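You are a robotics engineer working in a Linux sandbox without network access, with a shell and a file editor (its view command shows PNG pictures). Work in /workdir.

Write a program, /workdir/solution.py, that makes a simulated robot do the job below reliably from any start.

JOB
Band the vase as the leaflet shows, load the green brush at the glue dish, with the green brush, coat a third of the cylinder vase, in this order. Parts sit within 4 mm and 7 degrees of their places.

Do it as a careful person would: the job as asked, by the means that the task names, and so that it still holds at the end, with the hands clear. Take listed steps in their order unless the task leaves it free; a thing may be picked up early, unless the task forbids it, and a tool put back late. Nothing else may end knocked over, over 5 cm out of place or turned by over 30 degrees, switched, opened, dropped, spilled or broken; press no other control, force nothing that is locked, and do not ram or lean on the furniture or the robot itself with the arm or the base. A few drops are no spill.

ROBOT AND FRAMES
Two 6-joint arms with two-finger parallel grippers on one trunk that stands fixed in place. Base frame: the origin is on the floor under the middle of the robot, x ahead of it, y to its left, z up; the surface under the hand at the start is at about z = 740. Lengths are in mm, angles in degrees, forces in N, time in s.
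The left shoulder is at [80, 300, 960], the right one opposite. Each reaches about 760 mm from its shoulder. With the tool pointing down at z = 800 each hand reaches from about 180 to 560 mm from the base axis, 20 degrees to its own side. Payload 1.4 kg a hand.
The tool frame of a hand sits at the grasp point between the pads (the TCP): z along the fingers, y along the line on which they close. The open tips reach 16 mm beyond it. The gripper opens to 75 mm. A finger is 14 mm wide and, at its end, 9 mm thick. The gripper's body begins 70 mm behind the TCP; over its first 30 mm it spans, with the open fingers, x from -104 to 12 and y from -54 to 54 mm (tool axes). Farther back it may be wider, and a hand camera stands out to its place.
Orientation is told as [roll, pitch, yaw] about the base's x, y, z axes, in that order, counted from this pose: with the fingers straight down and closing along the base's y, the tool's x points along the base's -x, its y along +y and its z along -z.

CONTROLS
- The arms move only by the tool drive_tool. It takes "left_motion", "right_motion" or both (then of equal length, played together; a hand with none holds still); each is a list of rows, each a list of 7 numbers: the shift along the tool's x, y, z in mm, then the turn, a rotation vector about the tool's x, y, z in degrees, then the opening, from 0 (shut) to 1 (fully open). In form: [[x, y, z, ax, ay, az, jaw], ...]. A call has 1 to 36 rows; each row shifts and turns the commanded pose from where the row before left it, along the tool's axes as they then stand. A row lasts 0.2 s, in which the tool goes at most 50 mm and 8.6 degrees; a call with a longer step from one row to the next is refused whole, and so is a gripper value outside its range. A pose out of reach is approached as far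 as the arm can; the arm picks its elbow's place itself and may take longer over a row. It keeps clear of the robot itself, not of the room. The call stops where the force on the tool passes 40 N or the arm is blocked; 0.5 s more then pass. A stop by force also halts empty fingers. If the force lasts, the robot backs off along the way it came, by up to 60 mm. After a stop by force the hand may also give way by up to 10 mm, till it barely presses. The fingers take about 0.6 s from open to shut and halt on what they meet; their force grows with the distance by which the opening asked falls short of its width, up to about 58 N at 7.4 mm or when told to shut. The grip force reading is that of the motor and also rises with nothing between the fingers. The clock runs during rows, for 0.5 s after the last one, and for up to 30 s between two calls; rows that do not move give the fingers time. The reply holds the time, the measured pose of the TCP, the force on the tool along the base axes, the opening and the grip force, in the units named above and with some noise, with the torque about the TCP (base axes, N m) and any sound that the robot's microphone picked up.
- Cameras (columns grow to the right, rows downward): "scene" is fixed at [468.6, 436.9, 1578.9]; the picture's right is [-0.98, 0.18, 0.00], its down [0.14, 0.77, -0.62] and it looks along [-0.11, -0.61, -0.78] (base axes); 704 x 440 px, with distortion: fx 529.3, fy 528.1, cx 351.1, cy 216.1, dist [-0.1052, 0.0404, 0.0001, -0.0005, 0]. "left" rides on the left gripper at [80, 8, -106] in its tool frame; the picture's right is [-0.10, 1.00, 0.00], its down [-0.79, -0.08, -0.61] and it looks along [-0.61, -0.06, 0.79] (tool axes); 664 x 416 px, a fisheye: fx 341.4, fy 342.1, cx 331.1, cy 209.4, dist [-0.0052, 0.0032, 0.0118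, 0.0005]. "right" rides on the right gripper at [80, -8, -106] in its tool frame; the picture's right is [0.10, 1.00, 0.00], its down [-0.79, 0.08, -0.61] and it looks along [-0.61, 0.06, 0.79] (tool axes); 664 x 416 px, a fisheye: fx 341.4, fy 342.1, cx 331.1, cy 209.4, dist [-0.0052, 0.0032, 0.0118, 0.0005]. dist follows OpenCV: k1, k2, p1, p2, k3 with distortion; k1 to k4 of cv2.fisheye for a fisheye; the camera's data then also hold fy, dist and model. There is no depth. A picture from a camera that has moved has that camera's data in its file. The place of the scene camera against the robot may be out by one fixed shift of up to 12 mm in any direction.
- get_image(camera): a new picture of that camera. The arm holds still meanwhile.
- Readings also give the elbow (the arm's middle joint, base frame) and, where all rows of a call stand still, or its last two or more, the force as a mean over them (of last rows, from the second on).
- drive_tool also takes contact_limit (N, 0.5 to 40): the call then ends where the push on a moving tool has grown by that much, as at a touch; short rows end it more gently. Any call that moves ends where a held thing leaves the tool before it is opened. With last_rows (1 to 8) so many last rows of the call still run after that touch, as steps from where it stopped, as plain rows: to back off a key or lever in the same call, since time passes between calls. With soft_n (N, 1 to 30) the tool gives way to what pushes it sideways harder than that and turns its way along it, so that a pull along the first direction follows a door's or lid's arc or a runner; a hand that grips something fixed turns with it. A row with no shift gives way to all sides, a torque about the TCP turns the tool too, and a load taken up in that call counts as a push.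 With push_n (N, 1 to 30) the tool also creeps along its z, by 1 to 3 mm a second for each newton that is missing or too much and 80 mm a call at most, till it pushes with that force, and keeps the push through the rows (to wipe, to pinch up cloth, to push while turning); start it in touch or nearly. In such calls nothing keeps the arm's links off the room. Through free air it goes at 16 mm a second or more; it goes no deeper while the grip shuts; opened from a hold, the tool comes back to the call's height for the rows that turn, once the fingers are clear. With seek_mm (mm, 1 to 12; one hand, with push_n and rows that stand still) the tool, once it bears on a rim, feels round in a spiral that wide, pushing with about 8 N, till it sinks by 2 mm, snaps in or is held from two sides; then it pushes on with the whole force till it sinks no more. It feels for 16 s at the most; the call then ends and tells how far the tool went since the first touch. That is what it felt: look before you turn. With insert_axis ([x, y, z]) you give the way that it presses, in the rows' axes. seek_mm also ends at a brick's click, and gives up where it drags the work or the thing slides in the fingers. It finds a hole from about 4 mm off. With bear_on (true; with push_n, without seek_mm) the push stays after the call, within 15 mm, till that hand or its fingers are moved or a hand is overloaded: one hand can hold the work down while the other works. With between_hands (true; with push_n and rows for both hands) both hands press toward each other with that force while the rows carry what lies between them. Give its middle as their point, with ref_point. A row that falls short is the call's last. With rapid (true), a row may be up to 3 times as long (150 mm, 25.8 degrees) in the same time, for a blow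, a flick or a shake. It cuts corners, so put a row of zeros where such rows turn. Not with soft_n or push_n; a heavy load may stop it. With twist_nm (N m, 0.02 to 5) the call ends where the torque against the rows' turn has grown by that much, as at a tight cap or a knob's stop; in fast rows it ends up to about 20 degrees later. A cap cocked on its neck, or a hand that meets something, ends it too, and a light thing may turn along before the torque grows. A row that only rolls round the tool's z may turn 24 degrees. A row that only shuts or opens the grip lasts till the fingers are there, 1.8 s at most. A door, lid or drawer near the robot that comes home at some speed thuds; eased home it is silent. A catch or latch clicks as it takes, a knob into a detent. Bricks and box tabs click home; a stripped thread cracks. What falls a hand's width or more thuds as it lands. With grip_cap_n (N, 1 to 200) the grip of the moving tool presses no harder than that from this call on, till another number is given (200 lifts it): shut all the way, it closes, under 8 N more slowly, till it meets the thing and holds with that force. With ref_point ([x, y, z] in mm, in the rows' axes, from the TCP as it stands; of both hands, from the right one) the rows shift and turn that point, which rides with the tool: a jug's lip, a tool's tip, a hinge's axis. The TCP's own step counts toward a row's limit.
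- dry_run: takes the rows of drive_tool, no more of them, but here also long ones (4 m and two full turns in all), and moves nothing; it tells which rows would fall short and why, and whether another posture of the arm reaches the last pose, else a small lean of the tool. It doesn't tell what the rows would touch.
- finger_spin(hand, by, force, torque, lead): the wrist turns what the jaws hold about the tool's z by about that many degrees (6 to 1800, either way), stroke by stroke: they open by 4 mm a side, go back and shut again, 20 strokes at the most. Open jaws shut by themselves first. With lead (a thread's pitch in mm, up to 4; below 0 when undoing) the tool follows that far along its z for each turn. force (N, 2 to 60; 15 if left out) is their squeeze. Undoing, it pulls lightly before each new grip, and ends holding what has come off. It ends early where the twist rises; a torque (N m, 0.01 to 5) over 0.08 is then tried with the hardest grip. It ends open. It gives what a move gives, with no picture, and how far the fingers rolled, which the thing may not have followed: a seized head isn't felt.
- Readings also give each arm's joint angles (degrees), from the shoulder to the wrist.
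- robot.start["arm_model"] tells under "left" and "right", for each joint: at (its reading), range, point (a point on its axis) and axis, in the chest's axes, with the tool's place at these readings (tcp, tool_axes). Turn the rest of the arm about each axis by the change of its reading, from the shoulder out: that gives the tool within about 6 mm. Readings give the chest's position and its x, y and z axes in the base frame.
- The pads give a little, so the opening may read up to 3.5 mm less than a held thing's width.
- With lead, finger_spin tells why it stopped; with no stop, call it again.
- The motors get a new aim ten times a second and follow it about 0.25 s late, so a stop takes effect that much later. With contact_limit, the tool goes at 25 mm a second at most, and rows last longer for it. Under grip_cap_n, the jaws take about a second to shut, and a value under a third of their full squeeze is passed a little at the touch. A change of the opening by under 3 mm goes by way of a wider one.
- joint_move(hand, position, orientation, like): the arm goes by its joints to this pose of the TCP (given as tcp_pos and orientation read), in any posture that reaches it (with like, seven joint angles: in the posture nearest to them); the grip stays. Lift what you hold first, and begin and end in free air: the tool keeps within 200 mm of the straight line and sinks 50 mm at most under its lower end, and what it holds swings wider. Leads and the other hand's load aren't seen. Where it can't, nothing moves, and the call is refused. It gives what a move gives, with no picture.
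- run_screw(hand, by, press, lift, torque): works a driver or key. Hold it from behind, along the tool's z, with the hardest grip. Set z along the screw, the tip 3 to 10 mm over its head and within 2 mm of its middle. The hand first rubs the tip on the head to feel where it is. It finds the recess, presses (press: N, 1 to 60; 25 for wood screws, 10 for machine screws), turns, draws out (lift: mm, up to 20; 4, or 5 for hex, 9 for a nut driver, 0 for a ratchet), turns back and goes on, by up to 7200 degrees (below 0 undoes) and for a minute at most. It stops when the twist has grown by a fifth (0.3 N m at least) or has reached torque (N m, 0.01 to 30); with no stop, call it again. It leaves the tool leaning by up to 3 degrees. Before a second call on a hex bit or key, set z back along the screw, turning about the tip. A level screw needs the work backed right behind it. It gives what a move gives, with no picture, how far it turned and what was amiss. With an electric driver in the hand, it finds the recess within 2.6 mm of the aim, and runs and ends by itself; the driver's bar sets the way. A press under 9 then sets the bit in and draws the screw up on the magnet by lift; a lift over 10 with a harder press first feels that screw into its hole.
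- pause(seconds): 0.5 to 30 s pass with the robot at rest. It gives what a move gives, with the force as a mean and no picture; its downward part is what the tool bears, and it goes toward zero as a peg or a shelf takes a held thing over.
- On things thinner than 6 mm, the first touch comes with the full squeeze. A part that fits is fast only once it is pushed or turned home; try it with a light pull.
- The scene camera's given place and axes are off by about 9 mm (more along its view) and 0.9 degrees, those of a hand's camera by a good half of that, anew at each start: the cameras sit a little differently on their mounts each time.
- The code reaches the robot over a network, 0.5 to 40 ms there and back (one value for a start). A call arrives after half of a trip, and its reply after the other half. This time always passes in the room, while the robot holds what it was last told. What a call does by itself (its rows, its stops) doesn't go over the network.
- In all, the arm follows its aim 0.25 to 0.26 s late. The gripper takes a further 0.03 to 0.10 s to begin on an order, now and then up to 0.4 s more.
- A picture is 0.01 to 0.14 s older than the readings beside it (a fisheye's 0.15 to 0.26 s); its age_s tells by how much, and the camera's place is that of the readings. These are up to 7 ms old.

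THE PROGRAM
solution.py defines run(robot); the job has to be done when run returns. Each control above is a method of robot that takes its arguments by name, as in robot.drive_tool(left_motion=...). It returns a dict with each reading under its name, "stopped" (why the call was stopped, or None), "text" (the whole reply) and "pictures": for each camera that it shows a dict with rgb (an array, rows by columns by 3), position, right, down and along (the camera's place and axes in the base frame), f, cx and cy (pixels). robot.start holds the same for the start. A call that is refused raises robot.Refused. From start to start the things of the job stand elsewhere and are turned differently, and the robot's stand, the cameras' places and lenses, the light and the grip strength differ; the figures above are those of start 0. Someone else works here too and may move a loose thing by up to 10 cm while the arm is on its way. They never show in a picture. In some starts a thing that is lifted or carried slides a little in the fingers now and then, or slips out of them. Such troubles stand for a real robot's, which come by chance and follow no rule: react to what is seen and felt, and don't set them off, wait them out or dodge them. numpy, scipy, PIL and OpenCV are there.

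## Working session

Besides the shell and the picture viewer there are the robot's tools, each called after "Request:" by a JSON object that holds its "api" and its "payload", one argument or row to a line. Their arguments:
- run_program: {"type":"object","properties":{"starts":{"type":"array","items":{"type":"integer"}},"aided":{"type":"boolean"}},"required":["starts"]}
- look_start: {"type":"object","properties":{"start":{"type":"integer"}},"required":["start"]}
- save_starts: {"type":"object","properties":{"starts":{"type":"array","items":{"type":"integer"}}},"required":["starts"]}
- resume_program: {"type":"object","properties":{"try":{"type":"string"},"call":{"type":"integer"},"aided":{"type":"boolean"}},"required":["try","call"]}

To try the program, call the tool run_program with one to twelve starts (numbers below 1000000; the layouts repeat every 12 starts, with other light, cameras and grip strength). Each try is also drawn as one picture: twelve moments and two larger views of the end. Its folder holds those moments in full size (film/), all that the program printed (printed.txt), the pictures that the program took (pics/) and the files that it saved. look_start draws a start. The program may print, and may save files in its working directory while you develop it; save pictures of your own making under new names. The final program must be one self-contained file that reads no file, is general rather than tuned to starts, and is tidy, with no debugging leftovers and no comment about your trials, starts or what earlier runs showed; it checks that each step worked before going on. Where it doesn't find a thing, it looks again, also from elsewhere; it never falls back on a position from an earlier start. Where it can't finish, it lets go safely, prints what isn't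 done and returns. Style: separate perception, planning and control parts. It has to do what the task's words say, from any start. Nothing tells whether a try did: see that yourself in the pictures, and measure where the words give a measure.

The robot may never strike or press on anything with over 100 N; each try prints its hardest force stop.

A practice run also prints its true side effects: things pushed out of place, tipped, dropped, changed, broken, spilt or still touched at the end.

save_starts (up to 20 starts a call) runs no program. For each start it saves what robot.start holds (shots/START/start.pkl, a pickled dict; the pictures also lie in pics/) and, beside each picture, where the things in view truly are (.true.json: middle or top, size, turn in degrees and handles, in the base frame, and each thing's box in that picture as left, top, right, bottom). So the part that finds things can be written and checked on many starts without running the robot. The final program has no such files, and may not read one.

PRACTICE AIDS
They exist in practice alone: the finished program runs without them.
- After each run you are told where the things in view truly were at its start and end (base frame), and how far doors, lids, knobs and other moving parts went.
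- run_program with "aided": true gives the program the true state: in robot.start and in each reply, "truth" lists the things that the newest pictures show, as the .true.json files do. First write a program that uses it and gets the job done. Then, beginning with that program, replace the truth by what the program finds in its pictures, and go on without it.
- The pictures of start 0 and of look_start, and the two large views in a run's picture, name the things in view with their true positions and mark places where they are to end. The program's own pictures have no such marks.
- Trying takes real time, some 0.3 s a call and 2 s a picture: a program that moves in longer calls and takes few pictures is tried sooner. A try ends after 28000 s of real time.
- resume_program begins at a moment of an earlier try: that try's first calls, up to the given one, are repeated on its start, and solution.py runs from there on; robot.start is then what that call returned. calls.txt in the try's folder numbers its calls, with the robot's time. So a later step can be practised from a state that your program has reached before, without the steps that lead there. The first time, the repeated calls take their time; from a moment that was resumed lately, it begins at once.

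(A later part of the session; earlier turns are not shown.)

```bash
cd /workdir && cat src/40_calibration.py src/45_scene.py src/50_room.py src/52_plans.py
```

```text
# ======================================================================================
# Perception: where the hands and cameras truly are
# ======================================================================================

BACKLASH = np.array([0.135, 0.04, 0.0, 0.07, 0.095, 0.2])
JOINT_FLEX = np.array([0.0, 0.0, -0.05, 0.5, 0.9, 0.0])
ARM_SPREAD = np.array([1.0, 1.0, 1.0, 2.0, 2.0, 2.8,        # the joints' zeros
                       0.0, 0.1, 0.15, 0.3, 0.3, 0.0,       # their flex, per N m
                       1.0, 1.0, 1.0, 0.35, 0.35, 0.35,     # the camera on its mount
                       5.0, 4.0, 3.0, 0.4, 0.6, 0.1]) + 1e-3  # the arm on the trunk
SCENE_SPREAD = np.array([9.0, 9.0, 10.0, 0.6, 0.6, 0.6])
POSTURE_SPREAD = np.array([0.6, 0.6, 0.6, 0.12, 0.12, 0.12])


@dataclass
class Posture:
    """An arm as its motors read, and on which side of its backlash (-1 to 1) each joint rests."""
    hand: str
    joints: np.ndarray
    side: np.ndarray = field(default_factory=lambda: np.zeros(6))
    opening: float = FULL_OPENING


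class Calibration:
    """A Kalman filter over the arms' hidden errors, the scene camera's, and the board's place."""
    PART = {"left": slice(0, 24), "right": slice(24, 48), "scene": slice(48, 54), "board": slice(54, 57)}

    def __init__(self):
        self.state = np.zeros(57)
        self.covariance = np.diag(np.r_[ARM_SPREAD, ARM_SPREAD, SCENE_SPREAD, 10, 10, 2.5] ** 2)
        self.mount = {hand: nominal_mount(hand) for hand in HANDS}
        self.mount_support = dict.fromkeys(HANDS, 0.0)
        self.board_settled = False

    @property
    def board(self):
        x, y, yaw = self.state[self.PART["board"]]
        return flat_pose(x, y, BOARD_Z, yaw)

    def frames(self, hand, joints, side=0.0):
        """The true frames of an arm's links and tool, for one posture or an array of them."""
        zeros, flex, mount, trunk = self.state[self.PART[hand]].reshape(4, 6)
        torques = gravity_torques(link_frames(hand, joints))
        frames = link_frames(hand, joints + zeros + (JOINT_FLEX + flex) * torques - BACKLASH * side)
        foot = pose(position=(60, 300 * SIDE[hand], 960))
        frames[..., 6, :, :] = frames[..., 6, :, :] @ nudged(self.mount[hand], mount) @ inverse(self.mount[hand])
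        return nudged(foot, trunk) @ inverse(foot) @ frames

    def tool(self, posture):
        return self.frames(posture.hand, posture.joints, posture.side)[6]

    def joints_for(self, hand, tool, side=np.zeros(6), slack=0.0):
        """The motor angles that truly put the tool at a pose, or None."""
        read = tool
        for _ in range(3):
            joints = solve_joints(hand, read, slack + 8)
            if joints is None:
                return None
            read = tool_pose(hand, joints) @ inverse(self.tool(Posture(hand, joints, side))) @ tool
        return solve_joints(hand, read, slack)

    def camera(self, view):
        """A camera's expected pose, and its step per unit of each number of the state."""
        posture, slopes = view.posture, np.zeros((6, len(self.state)))
        if posture is None:
            slopes[:, self.PART["scene"]] = np.eye(6)
            return nudged(view.given, self.state[self.PART["scene"]]), slopes
        camera = self.tool(posture) @ self.mount[posture.hand]
        frames = link_frames(posture.hand, posture.joints)
        joints = joint_jacobian(frames, camera[:3, 3])
        slopes[:, self.PART[posture.hand]] = np.c_[joints, joints * gravity_torques(frames), np.kron(np.eye(2), frames[-1][:3, :3]),
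                                                   transport(frames[0][:3, 3], camera[:3, 3])]
        return camera, slopes

    def find_mount(self, view, posture):
        """Learn where the camera sits on the hand from how it sees the fingers."""
        view.pose = nominal_mount(posture.hand)
        covariance = spread_about(pose(position=view.eye), (4.5, 3.5, 5.0, 0.3, 0.05, 0.3), pose())
        match = align([view], finger_shape(posture.hand, posture.opening), pose(), covariance, 900)
        if match.support > self.mount_support[posture.hand]:
            self.mount[posture.hand] = inverse(match.pose) @ view.pose
            self.mount_support[posture.hand] = match.support

    def learn(self, view):
        """Match the board in a view, update the state from it and set the view's true pose."""
        view.pose, slopes = self.camera(view)
        board = self.board
        about = transport(view.eye, board[:3, 3])
        seeming = -about @ slopes
        seeming[[0, 1, 5], np.arange(54, 57)] = 1
        own = np.diag(POSTURE_SPREAD ** 2) * (view.posture is not None)
        expected = seeming @ self.covariance @ seeming.T + about @ own @ about.T
        loose = np.trace(expected[:3, :3]) > 40
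        match = align([view], board_shape, board, expected * 1.5, 1500 if loose else 100)
        if match.support < 0.5 or match.seen < (70 if loose else 30):
            return False
        step = difference(match.pose, board)
        gain = np.linalg.solve(np.eye(6) + match.information @ expected / PIXEL_SPREAD ** 2, match.information / PIXEL_SPREAD ** 2)
        pull = np.linalg.solve(expected * 1.5 + 1e-6 * np.eye(6), step)
        pull = pull + gain @ (step - expected @ pull)
        if pull @ expected @ pull > 40:
            return False
        self.state = self.state + self.covariance @ seeming.T @ pull
        self.covariance = self.covariance - self.covariance @ seeming.T @ gain @ seeming @ self.covariance
        view.pose = nudged(self.camera(view)[0], -own @ about.T @ pull)
        return True

    def revise(self, view):
        """Set a view's pose by the board without learning from it. Tells whether the board was matched."""
        before = self.state, self.covariance
        matched = self.learn(view)
        self.state, self.covariance = before
        return matched

    def expect_board(self, views):
        """Forget the board's place, and take it roughly from some views."""
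        part, board = self.PART["board"], find_board(views)
        self.state[part] = *board[:2, 3], heading(board[:3, 0])
        self.covariance[part] = self.covariance[:, part] = 0
        self.covariance[part, part] = np.diag(np.square([25.0, 25.0, 3.5]))

    def settle_board(self, views):
        """Find the board's place from several views. It then counts as known, and all else is measured against it."""
        self.expect_board(views)
        before, outcomes = (self.state, self.covariance), []
        for first in range(len(views)):
            self.state, self.covariance = before
            outcomes.append((sum(self.learn(view) for view in views[first:] + views[:first]), self.state, self.covariance))
            if outcomes[-1][0] >= len(views) - 1:
                break
        _, self.state, covariance = max(outcomes, key=lambda outcome: outcome[0])
        across = covariance[:, self.PART["board"]]
        self.covariance = covariance - across @ np.linalg.solve(across[self.PART["board"]] + 1e-3 * np.eye(3), across.T)
        self.board_settled = True


# ======================================================================================
# Perception: where the things are
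# ======================================================================================

SURE_MERIT, SURE_SUPPORT, LEAST_SUPPORT = 4.3, 0.42, 0.33
LEVEL_SPREAD = np.array([3.0, 3.0, 0.8, 0.4, 0.4, 1.0])
ASLANT_SPREAD = np.array([3.0, 3.0, 2.0, 2.0, 2.0, 1.0])
LOOSE_SPREAD = np.array([4.0, 4.0, 4.0, 2.5, 2.5, 2.5])
GRIP_SPREAD = (2.5, 1.0, 2.5, 1.5, 4.0, 1.5)


def align_thing(views, kind, places, spread, rolls=(0,)):
    """The best match of a thing near its believed place; for the brush, of several turns about its length."""
    guesses = [places[kind] @ pose(turn(roll * X)) for roll in rolls]
    matches = [align(views, shape_among([kind], {**places, kind: guess}), guess, spread, 200) for guess in guesses]
    return max(matches, key=lambda match: match.support)


def anchored(view, shape, frame, spread):
    """A copy of a view that is placed by how it sees a shape with a known pose, and how well that was seen."""
    match, view = align([view], shape, frame, spread, 600), copy.copy(view)
    view.pose = frame @ inverse(match.pose) @ view.pose
    return view, match.support * (match.seen > 20)


class Scene:
    """The believed poses of the things that are at rest and not lost."""

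    def __init__(self):
        self.calibration = Calibration()
        self.places = {}
        self.traces = {}
        self.seated = set()

    def lose(self, kind, place):
        self.places.pop(kind, None)
        self.seated.discard(kind)
        self.traces[kind] = place

    def lift(self, kind):
        """Note that a thing is no longer at rest, and give where it was."""
        self.lose(kind, self.places[kind])
        return self.traces[kind]

    def last_seen(self, kinds):
        """The place on the ground near which one of these things was last seen, or None."""
        for kind in kinds:
            if kind in self.traces:
                return on_ground(self.calibration.board, self.traces[kind][None, :3, 3])[0]
        return None

    def ground(self):
        return [TABLE, BOARD_SOLIDS[0].at(self.calibration.board)]

    def solids(self, without=()):
        rests = [solid.at(self.calibration.board) for solid in BOARD_SOLIDS[1:]]
        return rests + [solid.at(place) for kind, place in self.places.items() if kind not in without for solid in kind.solids]

    def unexplored(self, missing):
        """Solids that cover all places where the missing things may stand."""
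        heights = [kind.height + SEATS[VASE].rest * (kind is VASE and kind in self.traces) for kind in missing]
        solids = [block((-420, -200, 0), (320, 200, max(height, DISH_HEIGHT) + 5)) for height in heights]
        if LEAFLET in missing:
            solids.append(block((-330, -20, -200), (330, 320, 0)).at(pose(position=(0, 135, -8)) @ LEAFLET_SHEET))
        return [replace(solid.at(self.calibration.board), opaque=False) for solid in solids]

    def is_level(self, place):
        ground = on_ground(self.calibration.board, place[None, :3, 3])[0]
        return tilt_of(place) < 3.5 and abs(place[2, 3] - ground[2]) < 4.5

    def levelled(self, place):
        ground = on_ground(self.calibration.board, place[None, :3, 3])[0]
        return flat_pose(*ground, heading(place[:3, 0]))

    def find(self, views, kinds):
        """Search the pictures for some things, and note those that are found beyond doubt."""
        board, found = self.calibration.board, []
        for kind in sorted(kinds, key=KINDS.index):
            leaflet = self.places.get(LEAFLET)
            matches = search(views, kind, *likely_poses(views, kind, board, leaflet))
            if kind is VASE and merit(matches[0]) < 1.4 * SURE_MERIT:
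                matches += search(views, kind, toppled(board, leaflet), np.full(6, 4.0))
            if kind is BRUSH:
                matches = [align_thing(views, kind, {kind: matches[0].pose}, ASLANT_SPREAD, range(-75, 91, 15))]
            sure = [match for match in matches if merit(match) > SURE_MERIT and match.support > SURE_SUPPORT]
            if kind is LEAFLET and sure:
                self.places[kind] = self.levelled(sure[0].pose)
            found += [(kind, match) for match in sure]
        for kind, match in sorted(found, key=lambda entry: -entry[1].support):
            taken = [other.middle(place) for other, place in self.places.items() if other.radius]
            if kind not in self.places and all(length(kind.middle(match.pose) - middle) > 20 for middle in taken if kind.radius):
                self.places[kind] = match.pose
                self.confirm(views, kind)
        for kind, seat in SEATS.items():
            if kind in kinds and kind not in self.places and seat.base in self.tower():
                self.check_seat(views, kind, SURE_SUPPORT)

    def tower(self):
        """The pedestal and the parts that have been seen to sit on it."""
        return [kind for kind in (PEDESTAL, *SEATS) if kind in self.places and (kind is PEDESTAL or kind in self.seated)]

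    def confirm(self, views, kind, spread=None):
        """Look for a thing at its believed place and correct that. A thing that is not there counts as lost."""
        group = self.tower() if kind in self.tower() else [kind]
        guess = before = self.places[group[0]]
        usual = LOOSE_SPREAD if kind is BRUSH else ASLANT_SPREAD
        if kind is not BRUSH and self.is_level(before):
            guess, usual = self.levelled(before), LEVEL_SPREAD
        match = align(views, shape_among(group, self.places), guess, usual if spread is None else spread, 500)
        there = match.support > LEAST_SUPPORT and match.seen > 20
        for member in group:
            if there:
                self.places[member] = match.pose @ inverse(before) @ self.places[member]
            else:
                self.lift(member)
        return there

    def check_seat(self, views, kind, least_support=LEAST_SUPPORT):
        """See how a part that has been let go sits on its base. A part that is not there counts as lost."""
        seat, tower = SEATS[kind], self.tower()
        seated = self.places[seat.base] @ pose(position=seat.rest * Z)
        places = {**self.places, kind: seated}
        views = [anchored(view, shape_among(tower, places), places[PEDESTAL], (3, 3, 2, 0.6, 0.6, 0.5))[0] for view in views]
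        heights = np.r_[seat.rest, np.arange(seat.rest + 7, seat.mouth + 4, 7)]
        guesses = [self.places[seat.base] @ pose(position=height * Z) for height in heights]
        matches = [align_thing(views, kind, {**places, kind: guess}, (1.5, 1.5, 2, 2, 2, 0)) for guess in guesses]
        best = max(matches, key=lambda match: match.support + 0.05 * (match is matches[0]))
        self.lose(kind, seated)
        if best.support > least_support and best.seen > 15:
            off_seat = inverse(seated) @ best.pose
            if length(off_seat[:3, 3]) < 2.5 + 1.5 * seat.slack and tilt_of(off_seat) < 5:
                self.seated.add(kind)
            self.places[kind] = seated if kind in self.seated else best.pose
        return kind in self.seated

    def in_hand(self, views, kind, tool, guess, spread):
        """A held thing's pose in the tool frame, or None where the pictures do not show it there."""
        places = {**self.places, kind: tool @ guess}
        matches = []
        for wider in (1, 3):
            matches.append(align_thing(views, kind, places, spread_about(tool, np.multiply(spread, (wider, 1, wider, 1, wider, 1)), places[kind])))
            if matches[-1].support > 0.55:
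                break
        best = max(matches, key=lambda match: match.support)
        return inverse(tool) @ best.pose if best.support > LEAST_SUPPORT and best.seen > 20 else None


def shows_glue(view, brush):
    """Whether the bristles of the brush at a pose have lost their yellow to the glue; None where they are not seen."""
    bristles = carry(brush, box_points(range(87, 102, 2), (-4, 0, 4), [0]))
    if view.sees(bristles).mean() < 0.7:
        return None
    light, blue, _ = view.sample(view.colour, view.project(bristles)).T
    return bool(np.median(blue / light) > -0.35)


class Approach:
    """Follows a held part and the mouth that it is to enter. Each camera compares the two for itself,
    so that the cameras' own places do not matter."""

    def __init__(self, scene, kind, in_hand):
        self.scene, self.kind, self.seat = scene, kind, SEATS[kind]
        self.seen = {hand: (in_hand, scene.places[self.seat.base]) for hand in HANDS}

    def measure(self, views, tool, doubt):
        """From the part's foot to the mouth, and the turn that makes their axes parallel; or None."""
        base, offsets, weights, leans, lean_weights = self.seat.base, [], [], [], []
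        for hand, view in views.items():
            in_hand, base_pose = self.seen[hand]
            shift = base_pose @ inverse(self.scene.places[base])
            places = {kind: shift @ self.scene.places[kind] for kind in self.scene.tower()} | {self.kind: tool @ in_hand}
            mouth = pose(position=carry(base_pose, self.seat.mouth * Z))
            priors = {self.kind: np.diag(np.square([doubt, doubt, doubt, 1.5, 1.5, 0])),
                      base: spread_about(mouth, (doubt, doubt, doubt, 0.4, 0.4, 0), base_pose)}
            part, target = (align_thing([view], kind, places, prior) for kind, prior in priors.items())
            if min(part.support, target.support) < LEAST_SUPPORT or min(part.seen, target.seen) < 15:
                continue
            self.seen[hand] = inverse(tool) @ part.pose, target.pose
            foot, mouth = part.pose[:3, 3], carry(target.pose, self.seat.mouth * Z)
            along = (mouth - view.eye) / 140
            covariance = (part.covariance_at(foot, priors[self.kind] * 4) + target.covariance_at(mouth, priors[base] * 4)
                          + (0.04 * np.eye(3) + 0.5 * np.outer(along, along)) * (along @ along))
            offsets.append(mouth - foot)
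            weights.append(np.linalg.inv(covariance))
            leans.append(turn_between(part.pose[:3, 2], target.pose[:3, 2]))
            lean_weights.append(np.outer(unit(along), unit(along)) + 0.25 * np.eye(3))
        return (weighted_mean(offsets, weights), weighted_mean(leans, lean_weights)) if offsets else None


def weighted_mean(vectors, weights):
    return np.linalg.solve(np.sum(weights, axis=0), np.einsum("kij,kj->i", weights, vectors))


# ======================================================================================
# Planning: what is in the way, and ways around it
# ======================================================================================

TABLE = block((-2000, -2000, 0), (2000, 2000, TABLE_Z))
TRUNK = [block((-300, -410, 858), (163, 410, 897)), block((-300, -200, 0), (110, 200, 860)), block((-150, -60, 890), (40, 60, 1700)),
         *(drum(58, 890, 1015).at(flat_pose(65, 300 * side, 0)) for side in (-1, 1))]


def ball_distance(points, balls):
    squares = dot(points, points)[..., None] - 2 * points @ balls[:, :3].T + dot(balls[:, :3], balls[:, :3])
    return (np.sqrt(np.abs(squares)) - balls[:, 3]).min(-1)


@dataclass
class Space:
    """The room as one arm finds it. `on_tool` is balls in its tool frame, `other_arm` balls in the base frame."""
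    calibration: Calibration
    hand: str
    on_tool: np.ndarray
    ground: list
    solids: list
    other_arm: np.ndarray

    def joints_for(self, tool, slack=0.0):
        return self.calibration.joints_for(self.hand, tool, slack=slack)

    def tool_at(self, joints):
        return self.calibration.frames(self.hand, joints)[..., 6, :, :]

    def balls_at(self, joints):
        return body_balls(self.calibration.frames(self.hand, joints), self.on_tool)

    def clearance(self, joints, grace=0.0):
        """The least gap to anything, for one posture or an array of them. Small parts may be nearer the ground by `grace`."""
        balls = self.balls_at(joints)
        centres, radii = balls[..., :3], balls[..., 3]
        gaps = np.min([solid.distance(centres) for solid in self.ground], axis=0) + grace * (radii < 9.5)
        gaps = np.min([gaps, ball_distance(centres, self.other_arm) - 10] + [solid.distance(centres) for solid in self.solids], axis=0)
        free = len(ARM_BALLS[1]) + len(ARM_BALLS[2])
        gaps[..., free:] = np.min([gaps[..., free:]] + [solid.distance(centres[..., free:, :]) for solid in TRUNK], axis=0)
        return (gaps - radii).min(-1)

    def effort(self, tools, least_gap=4.0, grace=0.0):
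        """How awkward some poses of the tool are together: infinite where one is out of reach or too near something."""
        postures = []
        for tool in tools:
            postures.append(self.joints_for(tool))
            if postures[-1] is None:
                return math.inf
        postures = np.array(postures)
        gap = self.clearance(postures, grace).min()
        if gap < least_gap:
            return math.inf
        margins = np.minimum(postures - JOINT_LOW, JOINT_HIGH - postures).min(0)
        cramped = np.maximum((8, 8, 25, 10, 12, 8) - margins, 0).sum()
        return max(22 - gap, 0) + 0.6 * cramped + 0.04 * np.abs(postures[:, 4:] - JOINT_ZERO[4:]).mean(0) @ (2, 1)

    def in_sight(self, eye, point):
        """Whether nothing stands between an eye and the surroundings of a point."""
        sight = np.linspace(eye, point + 75 * unit(eye - point), 14)
        gaps = [solid.distance(sight) for solid in self.solids + TRUNK if solid.opaque] + [ball_distance(sight, self.other_arm)]
        return np.min(gaps) > 15

    def line(self, start, tool, slack=1.5):
        """Postures that take the tool straight from a posture to a pose, or None."""
        origin = self.tool_at(start)
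        step = difference(tool, origin)
        count = math.ceil(max(length(step[:3]) / 12, length(step[3:]) / 4, 1))
        path = [start] + [self.joints_for(blend(origin, tool, k / count), slack) for k in range(1, count + 1)]
        return None if any(joints is None for joints in path) else np.array(path)

    def is_clear(self, corners, margin):
        """Whether a way keeps its margin, which may shrink toward ends that are themselves near something."""
        path = spaced(np.array(corners), 1.5)
        gaps = self.clearance(path)
        travel = np.r_[0, np.cumsum(joint_travel(np.diff(path, axis=0)))]
        needed = np.minimum(gaps[0] - 1.5 + 0.7 * travel, gaps[-1] - 1.5 + 0.7 * (travel[-1] - travel))
        return bool(np.all(gaps >= np.minimum(needed, margin)))

    def route(self, start, goal, margin=22.0):
        """A short clear way between two postures, or None."""
        if self.is_clear([start, goal], margin):
            return spaced(np.array([start, goal]), 2.0)
        rng = np.random.default_rng(0)
        for scatter in (8, 16, 30):
            shares = np.sort(rng.uniform(0, 1, (150, 2, 1)), axis=1)
            bends = rng.normal(0, scatter, (150, 1, 6)) + rng.normal(0, scatter / 2, (150, 2, 6)) + scatter * UPWARD
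            stops = np.clip(start + (goal - start) * shares + bends, JOINT_LOW, JOINT_HIGH)
            ways = [np.array([start, *pair, goal]) for pair in stops[self.clearance(stops).min(1) > margin]]
            for way in sorted(ways, key=lambda w: joint_travel(np.diff(w, axis=0)).sum())[:40]:
                if self.is_clear(way, margin):
                    return spaced(way, 2.0)
        return None


UPWARD = np.array([0, -0.7, -0.2, 0.3, 0, 0])


def joint_travel(change):
    """How far a change of posture moves the hand, counted in degrees of the shoulder."""
    return np.linalg.norm(change * np.array([1, 1, 1, 0.6, 0.5, 0.3]), axis=-1)


def spaced(corners, spacing):
    """Postures at even steps along a way that is given by its corners."""
    legs = [np.linspace(a, b, math.ceil(joint_travel(b - a) / spacing + 1e-6) + 1)[1:] for a, b in zip(corners, corners[1:])]
    return np.vstack([corners[:1], *legs])


# ======================================================================================
# Planning: where to look from
# ======================================================================================

def bearing_from(hand, point):
    return heading(np.asarray(point) - (60, 300 * SIDE[hand], 0))


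def joint_margin(joints):
    return float(np.minimum(joints - JOINT_LOW, JOINT_HIGH - joints).min())


def viewpoints(space, point, distance, elevation, bearing=None):
    """Postures from which the hand's camera has a point in plain view, those nearest to the wish first."""
    mount = space.calibration.mount[space.hand]
    aim = mount[:3, :3] @ turn(15 * X) @ Z
    ahead = bearing_from(space.hand, point)
    bearing = ahead if bearing is None else bearing
    options = itertools.product(ahead + np.arange(-100, 101, 12.5), range(-30, 70, 8), (1.0, 1.2, 1.45, 1.8))
    def cost(option):
        yaw, tilt, farther = option
        return abs(wrap(yaw - bearing)) * 0.6 + abs(67 - tilt - elevation) + 60 * (farther - 1)
    for yaw, tilt, farther in sorted(options, key=cost):
        rotation = tool_rotation(yaw, tilt)
        eye = point - rotation @ aim * distance * farther
        joints = space.joints_for(pose(rotation, eye - rotation @ mount[:3, 3]))
        if joints is not None and joint_margin(joints) > 3 and space.clearance(joints) > 25 and space.in_sight(eye, point):
            yield joints


def parking_pose(hand):
    return pose(tool_rotation(0), (275, 320 * SIDE[hand], 985))


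def lookouts(board, near=None):
    """The rounds of a search, each a list of looks: hand, point, distance and elevation."""
    rounds = [(("right", 0, 0, 380, 55), ("right", 170, -20, 330, 75), ("left", 0, 0, 380, 55), ("left", -250, 0, 330, 55)),
              (("left", -120, -90, 300, 70), ("left", -330, 110, 300, 45), ("right", 220, 90, 300, 60)),
              (("right", -120, 100, 330, 45), ("right", 260, -90, 300, 80), ("left", 120, -110, 330, 60))]
    if near is not None:
        yield [(hand, near, 320, 55) for hand in HANDS]
    for looks in rounds:
        yield [(hand, carry(board, (x, y, 0)), distance, elevation) for hand, x, y, distance, elevation in looks]
```

```bash
cd /workdir && cat src/54_grasps.py src/60_control.py src/65_hands.py
```

```text
# ======================================================================================
# Planning: how to take the parts and where to build
# ======================================================================================

HOVER, LIFT = 22.0, 35.0
FINGER_GRACE = 12.0
SPINS = np.arange(0, 360, 10.0)


@dataclass
class Grasp:
    """How to take a thing: its pose in the tool frame, the fingers' opening on it and before it,
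    from how far back along them to come, and how the hand's camera may correct that pose."""
    in_hand: np.ndarray
    width: float
    dislike: float = 0.0
    opening: float = FULL_OPENING
    hand: str = ""
    stand_off: float = 60.0
    spread: tuple = GRIP_SPREAD


def hold(tilt, height, in_tool):
    """A round thing's pose in the frame of a tilted tool, where its axis at some height passes a point."""
    return pose(position=in_tool) @ inverse(pose(tool_rotation(0, tilt), height * Z))


def clasps(kind):
    """The ways to hold a round thing across its middle."""
    if kind is VASE:
        for tilt in (25, 35, 45, 55):
            under_palm = (60 - kind.radius * math.sin(tilt * RAD)) / math.cos(tilt * RAD)
            yield Grasp(hold(tilt, kind.height - under_palm, -2 * X), kind.grip_width, abs(tilt - 27) / 5)
        for tilt, height in itertools.product((63, 70, 77, 84, 88, 92), (64, 72, 80)):
            yield Grasp(hold(tilt, height, 7 * Z - 2 * X), kind.grip_width, tilt / 6)
    else:
        for tilt, higher in itertools.product((-15, -5, 5, 15, 25, 35, 45), (0, 3)):
            yield Grasp(hold(tilt, max(kind.height - 1, 19) + higher, -4 * X), kind.grip_width, abs(tilt - 30) / 4 + higher)


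def pinches(band):
    """The ways to hold a band by its wall, which need less room but only serve to move it."""
    for tilt, side in itertools.product((-20, -10, 5, 20), (-1, 1)):
        yield Grasp(hold(tilt, 20, side * (band.radius - 2) * Y - 4 * X), 4.0, abs(tilt - 10) / 6, opening=30.0)


def squared(kind, in_hand, grasp):
    """A thing's pose in the tool frame once the closing fingers have pushed it square between them."""
    axis = in_hand[:3, 2 if kind.radius else 0]
    turned = pose(turn(turn_between(axis, axis * (1, 0, 1)))) @ in_hand
    return shifted(turned, Y * (grasp.in_hand[1, 3] - turned[1, 3]))


def spun(frame, spin):
    return frame @ pose(turn(spin * Z))


def depth_of_reach(kind, in_hand):
    """How far a held part can follow its axis into its seat before the vase's top nears the palm."""
    seat = SEATS[kind]
    depths = np.arange(seat.mouth - seat.rest, 0, -2.0)
    if seat.base is not VASE:
        return depths[0]
    hand = np.vstack([PLATE_BALLS, HOUSING_BALLS])
    gaps = [(drum(VASE.radius, -200, depth).at(in_hand).distance(hand[:, :3]) - hand[:, 3]).min() for depth in depths]
    return depths[np.argmax(np.array(gaps) > 3)]


def best_arrival(space, in_hand, frame, depth):
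    """The least effort and the spin with which a held round thing can come down its axis to below a frame."""
    def effort(spin):
        end = spun(frame, spin) @ pose(position=-depth * Z) @ inverse(in_hand)
        return space.effort([shifted(end, (depth + HOVER) * frame[:3, 2]), end, backed_off(end, 80)], grace=FINGER_GRACE)
    return min((effort(spin), spin) for spin in SPINS)


def seat_of(scene, kind, in_hand):
    """The frame of the mouth that a part's foot has to reach, and how far it then goes down."""
    seat = SEATS[kind]
    return scene.places[seat.base] @ pose(position=seat.mouth * Z), depth_of_reach(kind, in_hand)


def best_departure(space, kind, place, in_hand):
    """The least effort with which a round thing can be taken, and the spin and the stand-off for it."""
    top = max(carry(place, kind.balls[:, :3])[:, 2] + kind.balls[:, 3])
    options = []
    for spin in SPINS:
        tool = spun(place, spin) @ inverse(in_hand)
        stand_off = float(np.clip((top + 35 - tool[2, 3]) / max(-tool[2, 2], 0.01), 60, 130))
        options.append((space.effort([tool, backed_off(tool, stand_off), shifted(tool, LIFT * Z)], grace=FINGER_GRACE), spin, stand_off))
    return min(options)


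def plan_grasp(scene, kind, place, grasps, space_for, site=None):
    """The easiest grasp of a round thing with which it can also be put on a site or else on its seat; or None."""
    least, best = math.inf, None
    for grasp, hand in itertools.product(sorted(grasps, key=lambda grasp: grasp.dislike), HANDS):
        if grasp.dislike >= least:
            break
        effort, spin, stand_off = best_departure(space_for(hand, [kind], grasp.opening), kind, place, grasp.in_hand)
        effort += grasp.dislike
        if effort < least:
            goal, beside = ((site, 0.0), [kind]) if site is not None else (seat_of(scene, kind, grasp.in_hand), [kind, VASE])
            effort += best_arrival(space_for(hand, beside, grasp.opening), grasp.in_hand, *goal)[0]
        if effort < least:
            least, best = effort, replace(grasp, in_hand=spun(grasp.in_hand, -spin), hand=hand, stand_off=stand_off)
    return best


def reach_from(hand, point):
    return length(np.subtract(point[:2], (60, 300 * SIDE[hand])))


def is_good_site(scene, place):
    """Whether the vase can be built up and coated on a pedestal that stands there."""
    before_leaflet = -local(scene.places[LEAFLET], place[:3, 3])[1]
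    return (scene.is_level(place) and before_leaflet > 55
            and 330 < reach_from("right", place[:3, 3]) < 560 and 420 < reach_from("left", place[:3, 3]) < 670)


def free_sites(scene, kind, place):
    """Places on the board for a thing, first those with room, in easy reach and near to where it is."""
    points = carry(scene.calibration.board, level_grid((-160, -70), (161, 71), 14.0, 0).reshape(-1, 3))
    gaps = np.min([solid.distance(points + 8 * Z) for solid in scene.solids([kind])], axis=0) - kind.radius
    ways = np.linalg.norm(points - place[:3, 3], axis=1)
    right, left = (np.array([reach_from(hand, point) for point in points]) for hand in ("right", "left"))
    strains = np.maximum(right - 490, 0) + (np.maximum(left - 600, 0) if kind is PEDESTAL else np.maximum(260 - right, 0))
    inside = np.all(np.abs(local(scene.calibration.board, points)[:, :2]) < BOARD_HALF - kind.radius - 4, axis=1)
    order = np.argsort(np.maximum(55 - gaps, 0) + 0.15 * ways + 0.5 * strains)
    sites = [flat_pose(*points[k]) for k in order if gaps[k] > 12 and inside[k]]
    return [site for site in sites if kind is not PEDESTAL or is_good_site(scene, site)]


def plan_move(scene, kind, space_for):
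    """A grasp and a site that bring the pedestal to where the vase can be built, or a band to where it can be clasped."""
    for site in free_sites(scene, kind, scene.places[kind])[:24:3]:
        if kind is PEDESTAL or plan_grasp(scene, kind, site, clasps(kind), space_for):
            grasps = clasps(kind) if kind.height > WIDE_BAND.height else [*clasps(kind), *pinches(kind)]
            grasp = plan_grasp(scene, kind, scene.places[kind], grasps, space_for, site)
            if grasp:
                return grasp, site
    return None


# ======================================================================================
# Control: one arm
# ======================================================================================

ROW_TIME, ROW_SHIFT, ROW_TURN, ROWS_PER_CALL = 0.2, 49.0, 8.4, 36
JOINT_SPEED = np.array([40.0, 30.0, 30.0, 45.0, 45.0, 45.0])
FRICTION = np.array([0.38, 0.0, 0.8, 0.55, 0.62, 0.68])
FRICTION_PER_NM = np.array([0.0, 0.165, 0.0, 0.0, 0.0, 0.0])
RESTING_LEAD = 0.3
LIMIT_RESERVE = np.array([2.0, 2.0, 4.0, 1.2, 3.0, 2.0])
JOINT_GIVE = np.array([0.72, 0.72, 0.72, 5.7, 5.7, 5.7])
SHOULDER, SHOULDER_LAG = 1, 0.45


class Setback(Exception):
    """A step has not gone as planned."""


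class Arm:
    """Drives one arm. Its joints stick, so the command has to lead each of them by its friction."""

    def __init__(self, robot, hand, listeners):
        self.robot, self.hand, self.listeners = robot, hand, listeners
        self.joints = self.opening = None
        self.read(robot.start)
        self.command = self.joints
        self.jaw = FULL_OPENING
        self.side = np.zeros(6)
        self.bias = np.zeros(6)
        self.extra_friction = np.zeros(6)
        self.held = self.in_hand = self.grasp = None
        listeners.append(self.read)

    @property
    def posture(self):
        return Posture(self.hand, self.joints, self.side, self.opening)

    @property
    def angles(self):
        """The joints' angles as they would read without backlash."""
        return self.joints - BACKLASH * self.side

    def read(self, reply):
        joints = solve_joints(self.hand, read_pose(reply, self.hand), slack=30)
        self.joints = self.joints if joints is None else joints
        self.opening = reply[self.hand + "_opening"]

    def friction(self, joints):
        return FRICTION + self.extra_friction + FRICTION_PER_NM * np.abs(gravity_torques(link_frames(self.hand, joints)))

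    def offset(self, joints):
        """How far the command has to stand from a posture to hold it, with the load in the hand."""
        if self.held is None:
            return self.bias
        frames = link_frames(self.hand, joints)
        levers = joint_jacobian(frames, self.held.middle(frames[6] @ self.in_hand))[2] / RAD / 1000
        return self.bias + JOINT_GIVE * self.held.weight * levers

    def rows(self, commands):
        """Rows of drive_tool that pass through these postures, and the posture at the end of each."""
        rows, ends, last = [], [], self.command
        for command in np.clip(commands, JOINT_LOW - LIMIT_RESERVE, JOINT_HIGH + LIMIT_RESERVE):
            whole = difference(tool_pose(self.hand, command), tool_pose(self.hand, last))
            count = math.ceil(1.02 * max(length(whole[:3]) / ROW_SHIFT, length(whole[3:]) / ROW_TURN, 0.1))
            for end in np.linspace(last, command, count + 1)[1:]:
                step = inverse(tool_pose(self.hand, last)) @ tool_pose(self.hand, end)
                rows.append([*step[:3, 3].tolist(), *turn_vector(step[:3, :3]).tolist(), self.jaw / FULL_OPENING])
                ends.append(end)
                last = end
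        return rows, ends

    def play(self, commands):
        """Send postures to the robot as they are."""
        rows, ends = self.rows(commands)
        for first in range(0, len(rows), ROWS_PER_CALL):
            batch = slice(first, first + ROWS_PER_CALL)
            try:
                reply = self.robot.drive_tool(**{self.hand + "_motion": rows[batch]})
            except self.robot.Refused as refusal:
                raise Setback(f"a move of the {self.hand} arm was refused: {refusal}") from refusal
            for listener in self.listeners:
                listener(reply)
            self.command = ends[batch][-1]
            if reply["stopped"]:
                self.command = self.joints
                raise Setback(f"the {self.hand} arm stopped: {reply['stopped']}")
            if "out of reach" in reply["text"]:
                self.take_over(reply)
                raise Setback(f"a move of the {self.hand} arm fell short")

    def take_over(self, reply):
        """Command the arm to where a reply has it, after the robot has changed the command on its own."""
        self.command = self.joints
        with contextlib.suppress(self.robot.Refused):
            self.read(self.robot.joint_move(hand=self.hand, position=reply[self.hand + "_tcp_pos"], orientation=reply[self.hand + "_orientation"]))

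    def wait(self, rows=2):
        self.play([self.command] * rows)

    def timed(self, path, speed):
        """A posture for each row along a path, with a gentle start and end, and how each joint is turning there."""
        tools = tool_pose(self.hand, path)
        steps = np.array([difference(b, a) for a, b in zip(tools, tools[1:])])
        seconds = np.max([np.linalg.norm(steps[:, :3], axis=1) / speed, np.linalg.norm(steps[:, 3:], axis=1) / min(38, speed / 3),
                          (np.abs(np.diff(path, axis=0)) / JOINT_SPEED).max(1)], axis=0)
        clock = np.r_[0, np.cumsum(seconds + 1e-6)]
        count = math.ceil(clock[-1] / ROW_TIME) + (2 if speed > 60 else 0)
        pace = np.minimum(np.minimum(np.arange(count), np.arange(count)[::-1]) + 1, 3 if speed > 60 else 1)
        times = np.r_[0, np.cumsum(pace)] / pace.sum() * clock[-1]
        postures = np.column_stack([np.interp(times, clock, angles) for angles in path.T])
        return postures[1:], np.tanh(np.diff(postures, axis=0) * (count / 0.2) * (pace.mean() / pace)[:, None])

    def follow(self, path, speed=210.0, free=True):
        """Move along a path of postures and come to rest at its end. A move in free air also teaches the arm's sag."""
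        postures, turning = self.timed(path, speed)
        friction = self.friction(postures)
        commands = postures + [self.offset(joints) for joints in postures] + (friction + BACKLASH) * turning
        side = np.clip(self.side + turning.sum(0) * 0.5, -1, 1)
        self.side = np.where(np.abs(turning[-1]) > 0.5, np.sign(turning[-1]), side)
        take_up = path[0] + self.offset(path[0]) + 0.7 * friction[0] * turning[0]
        goal = postures[-1] + BACKLASH * self.side
        self.play([take_up, *commands, commands[-1], goal + self.offset(goal) + RESTING_LEAD * friction[-1] * self.side])
        if free and np.abs(goal - self.joints).max() > 1.5:
            self.wait()
        elif free:
            short = (goal - self.joints) * (np.abs(turning[-1]) > 0.9)
            self.bias = self.bias + 0.5 * short
            self.extra_friction = self.extra_friction + 0.08 * short * self.side

    def wiggle(self, joints, angles):
        """Bring a few joints to their angles in spite of friction, by a swing about them that dies away."""
        centre, swing = self.command.copy(), np.zeros(6)
        centre[joints] = angles + self.offset(self.joints)[joints]
        swing[joints] = self.friction(self.joints)[joints]
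        self.side = np.where(swing > 0, 0, self.side)
        self.play([centre + swing * size * (-1) ** k for k, size in enumerate(np.linspace(2.8, 1.0, 12))] + [centre] * 2)

    def turn_shoulder(self, angle):
        """Turn the shoulder alone, slowly, while friction holds the other joints still."""
        lead = math.copysign(self.friction(self.joints)[SHOULDER], angle)
        start = self.joints[SHOULDER] + self.offset(self.joints)[SHOULDER] + lead
        end = start + angle + math.copysign(SHOULDER_LAG, angle)
        angles = np.r_[np.linspace(start, end, math.ceil(abs(end - start) / 0.35) + 1), end, end - 0.7 * lead]
        commands = np.tile(self.command, (len(angles), 1))
        commands[:, SHOULDER] = angles
        self.side = np.where(np.arange(6) == SHOULDER, np.sign(angle), self.side)
        self.play(commands)

    def grip(self, opening):
        self.jaw = opening
        self.wait()


# ======================================================================================
# Control: both arms and the cameras
# ======================================================================================

class Worker:
    """Looks, and moves the arms through the scene."""

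    def __init__(self, robot):
        self.robot, self.scene = robot, Scene()
        self.calibration = self.scene.calibration
        listeners = []
        self.arms = {hand: Arm(robot, hand, listeners) for hand in HANDS}

    def tool(self, hand):
        return self.calibration.tool(self.arms[hand].posture)

    def missing(self):
        held = [arm.held for arm in self.arms.values()]
        return [kind for kind in KINDS if kind not in self.scene.places and kind not in held]

    def on_tool(self, hand):
        arm = self.arms[hand]
        held = [] if arm.held is None else [carry_balls(arm.in_hand, arm.held.balls)]
        return np.vstack([hand_balls(hand, arm.opening), *held])

    def space(self, hand, without=()):
        other = OTHER[hand]
        other_arm = body_balls(self.calibration.frames(other, self.arms[other].joints), self.on_tool(other))
        solids = self.scene.solids(without) + self.scene.unexplored(self.missing())
        return Space(self.calibration, hand, self.on_tool(hand), self.scene.ground(), solids, other_arm)

    def empty_space(self, hand, without=(), opening=FULL_OPENING):
        """The room for a hand that is open and empty."""
        return replace(self.space(hand, without), on_tool=hand_balls(hand, opening))

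    def view_of(self, picture, camera):
        """A picture, placed as well as is known, with the robot's own body marked in it."""
        view = View(picture)
        view.posture = self.arms[camera].posture if camera in HANDS else None
        view.pose = self.calibration.camera(view)[0]
        for hand, arm in self.arms.items():
            if hand == camera:
                for hull in gripper_hulls(hand, arm.opening):
                    view.hide(carry(self.tool(hand), hull))
            else:
                view.hide_behind_balls(body_balls(self.calibration.frames(hand, arm.joints), hand_balls(hand, arm.opening)))
        view.hide_behind_boxes([solid for solid in TRUNK if not solid.round])
        return view

    def look(self, camera, learn=True):
        """A new view. What it shows of the board improves the calibration, unless that is to hold still."""
        view = self.view_of(self.robot.get_image(camera=camera)["pictures"][camera], camera)
        if learn and self.calibration.board_settled:
            self.calibration.learn(view)
        return view

    def try_go(self, hand, postures, space=None):
        """Go to the first of some postures to which there is a clear way."""
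        space = space or self.space(hand)
        for joints in itertools.islice(postures, 5):
            path = None if joints is None else space.route(self.arms[hand].angles, joints)
            if path is not None:
                self.arms[hand].follow(path)
                return True
        return False

    def go(self, hand, tool):
        if not self.try_go(hand, [self.calibration.joints_for(hand, tool, slack=1.5)]):
            raise Setback(f"there is no clear way for the {hand} hand")

    def slide(self, hand, tool, speed=50.0, free=True):
        """Move the tool in a straight line, to one pose or through several."""
        path, space = [self.arms[hand].angles], self.space(hand)
        for corner in np.reshape(tool, (-1, 4, 4)):
            leg = space.line(path[-1], corner, 3)
            if leg is None:
                raise Setback(f"the {hand} hand cannot reach that far")
            path.extend(leg[1:])
        self.arms[hand].follow(np.array(path), speed, free)

    def reach(self, hand, tool, speed=40.0, within=2.0):
        """Slide to a pose, and once more if the joints have stuck short of it."""
        self.slide(hand, tool, speed)
        if length(difference(self.tool(hand), tool)[:3]) > within:
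            self.slide(hand, tool, speed / 2, free=False)

    def withdraw(self, hand, distance):
        """Draw a hand back along its fingers, as far as it can up to a distance."""
        space, arm = self.space(hand), self.arms[hand]
        for share in (1.0, 0.7, 0.4):
            path = space.line(arm.angles, backed_off(self.tool(hand), share * distance))
            if path is not None and space.clearance(path[-1]) > min(space.clearance(path[0]), 5):
                return arm.follow(path, 80)

    def back_out(self, hand):
        """Take a hand that is near something straight away from it. A part may be on its seat, so it only goes up."""
        space, arm, tool = self.space(hand), self.arms[hand], self.tool(hand)
        gap = space.clearance(arm.angles)
        ways = [Z] if arm.held in (PEDESTAL, *SEATS) else [-tool[:3, 2], Z]
        for way, distance in itertools.product(ways, (90, 130, 50)):
            path = space.line(arm.angles, shifted(tool, distance * way))
            if gap < 20 and path is not None and space.clearance(path[-1]) > max(gap + 3, -5 if arm.held else -math.inf):
                return arm.follow(path, 70)

    def is_parked(self, hand):
        return length(difference(self.tool(hand), parking_pose(hand))[:3]) < 25

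    def park(self, hand):
        if not self.is_parked(hand):
            self.go(hand, parking_pose(hand))

    def park_both(self):
        """Park the hands in whichever order leaves them a way."""
        with contextlib.suppress(Setback):
            self.park("left")
        self.park("right")
        self.park("left")

    def look_at(self, hand, point, distance, elevation, space=None):
        """A view of a point from about this distance and height, or None where the hand cannot get one."""
        space = space or self.space(hand)
        return self.look(hand) if self.try_go(hand, viewpoints(space, point, distance, elevation)) else None

    def descent(self, hand, point):
        """How a point on the tool moves per degree of each joint, and per mm that the shoulder alone lowers it."""
        slopes = joint_jacobian(self.calibration.frames(hand, self.arms[hand].joints), point)[:3]
        return slopes, slopes[:, SHOULDER] / -slopes[2, SHOULDER]

    def nudge(self, hand, point, shift, within):
        """Shift a point on the tool sideways, by tenths of a mm, counted across the way that it will descend."""
        arm = self.arms[hand]
        on_tool, goal = local(self.tool(hand), point), point + shift
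        slopes, downward = self.descent(hand, point)
        across = np.c_[np.eye(2), downward[:2]]
        pairs = ([3, 4], [2, 4], [3, 0], [2, 0])
        joints = next((pair for pair in pairs if np.linalg.svd(across @ slopes[:, pair])[1][-1] > 1.3), pairs[-1])
        trim = np.zeros(2)
        for _ in range(3):
            miss = across @ (goal - carry(self.tool(hand), on_tool))
            if length(miss) < within:
                break
            angles = arm.angles[joints] + np.linalg.solve(across @ slopes[:, joints], miss)
            arm.wiggle(joints, angles + trim)
            trim += 0.6 * (angles - arm.angles[joints])

    def lower(self, hand, point, distance):
        """Lower a point on the tool by the shoulder alone, till it is there or meets something. Tells how far it went."""
        on_tool, travel = local(self.tool(hand), point), 0.0
        for _ in range(3):
            self.arms[hand].turn_shoulder((travel - distance) / self.descent(hand, point)[0][2, SHOULDER])
            before, travel = travel, point[2] - carry(self.tool(hand), on_tool)[2]
            if (distance - travel) * np.sign(distance) < 3 or abs(travel - before) < 1.5:
                break
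        return travel
```

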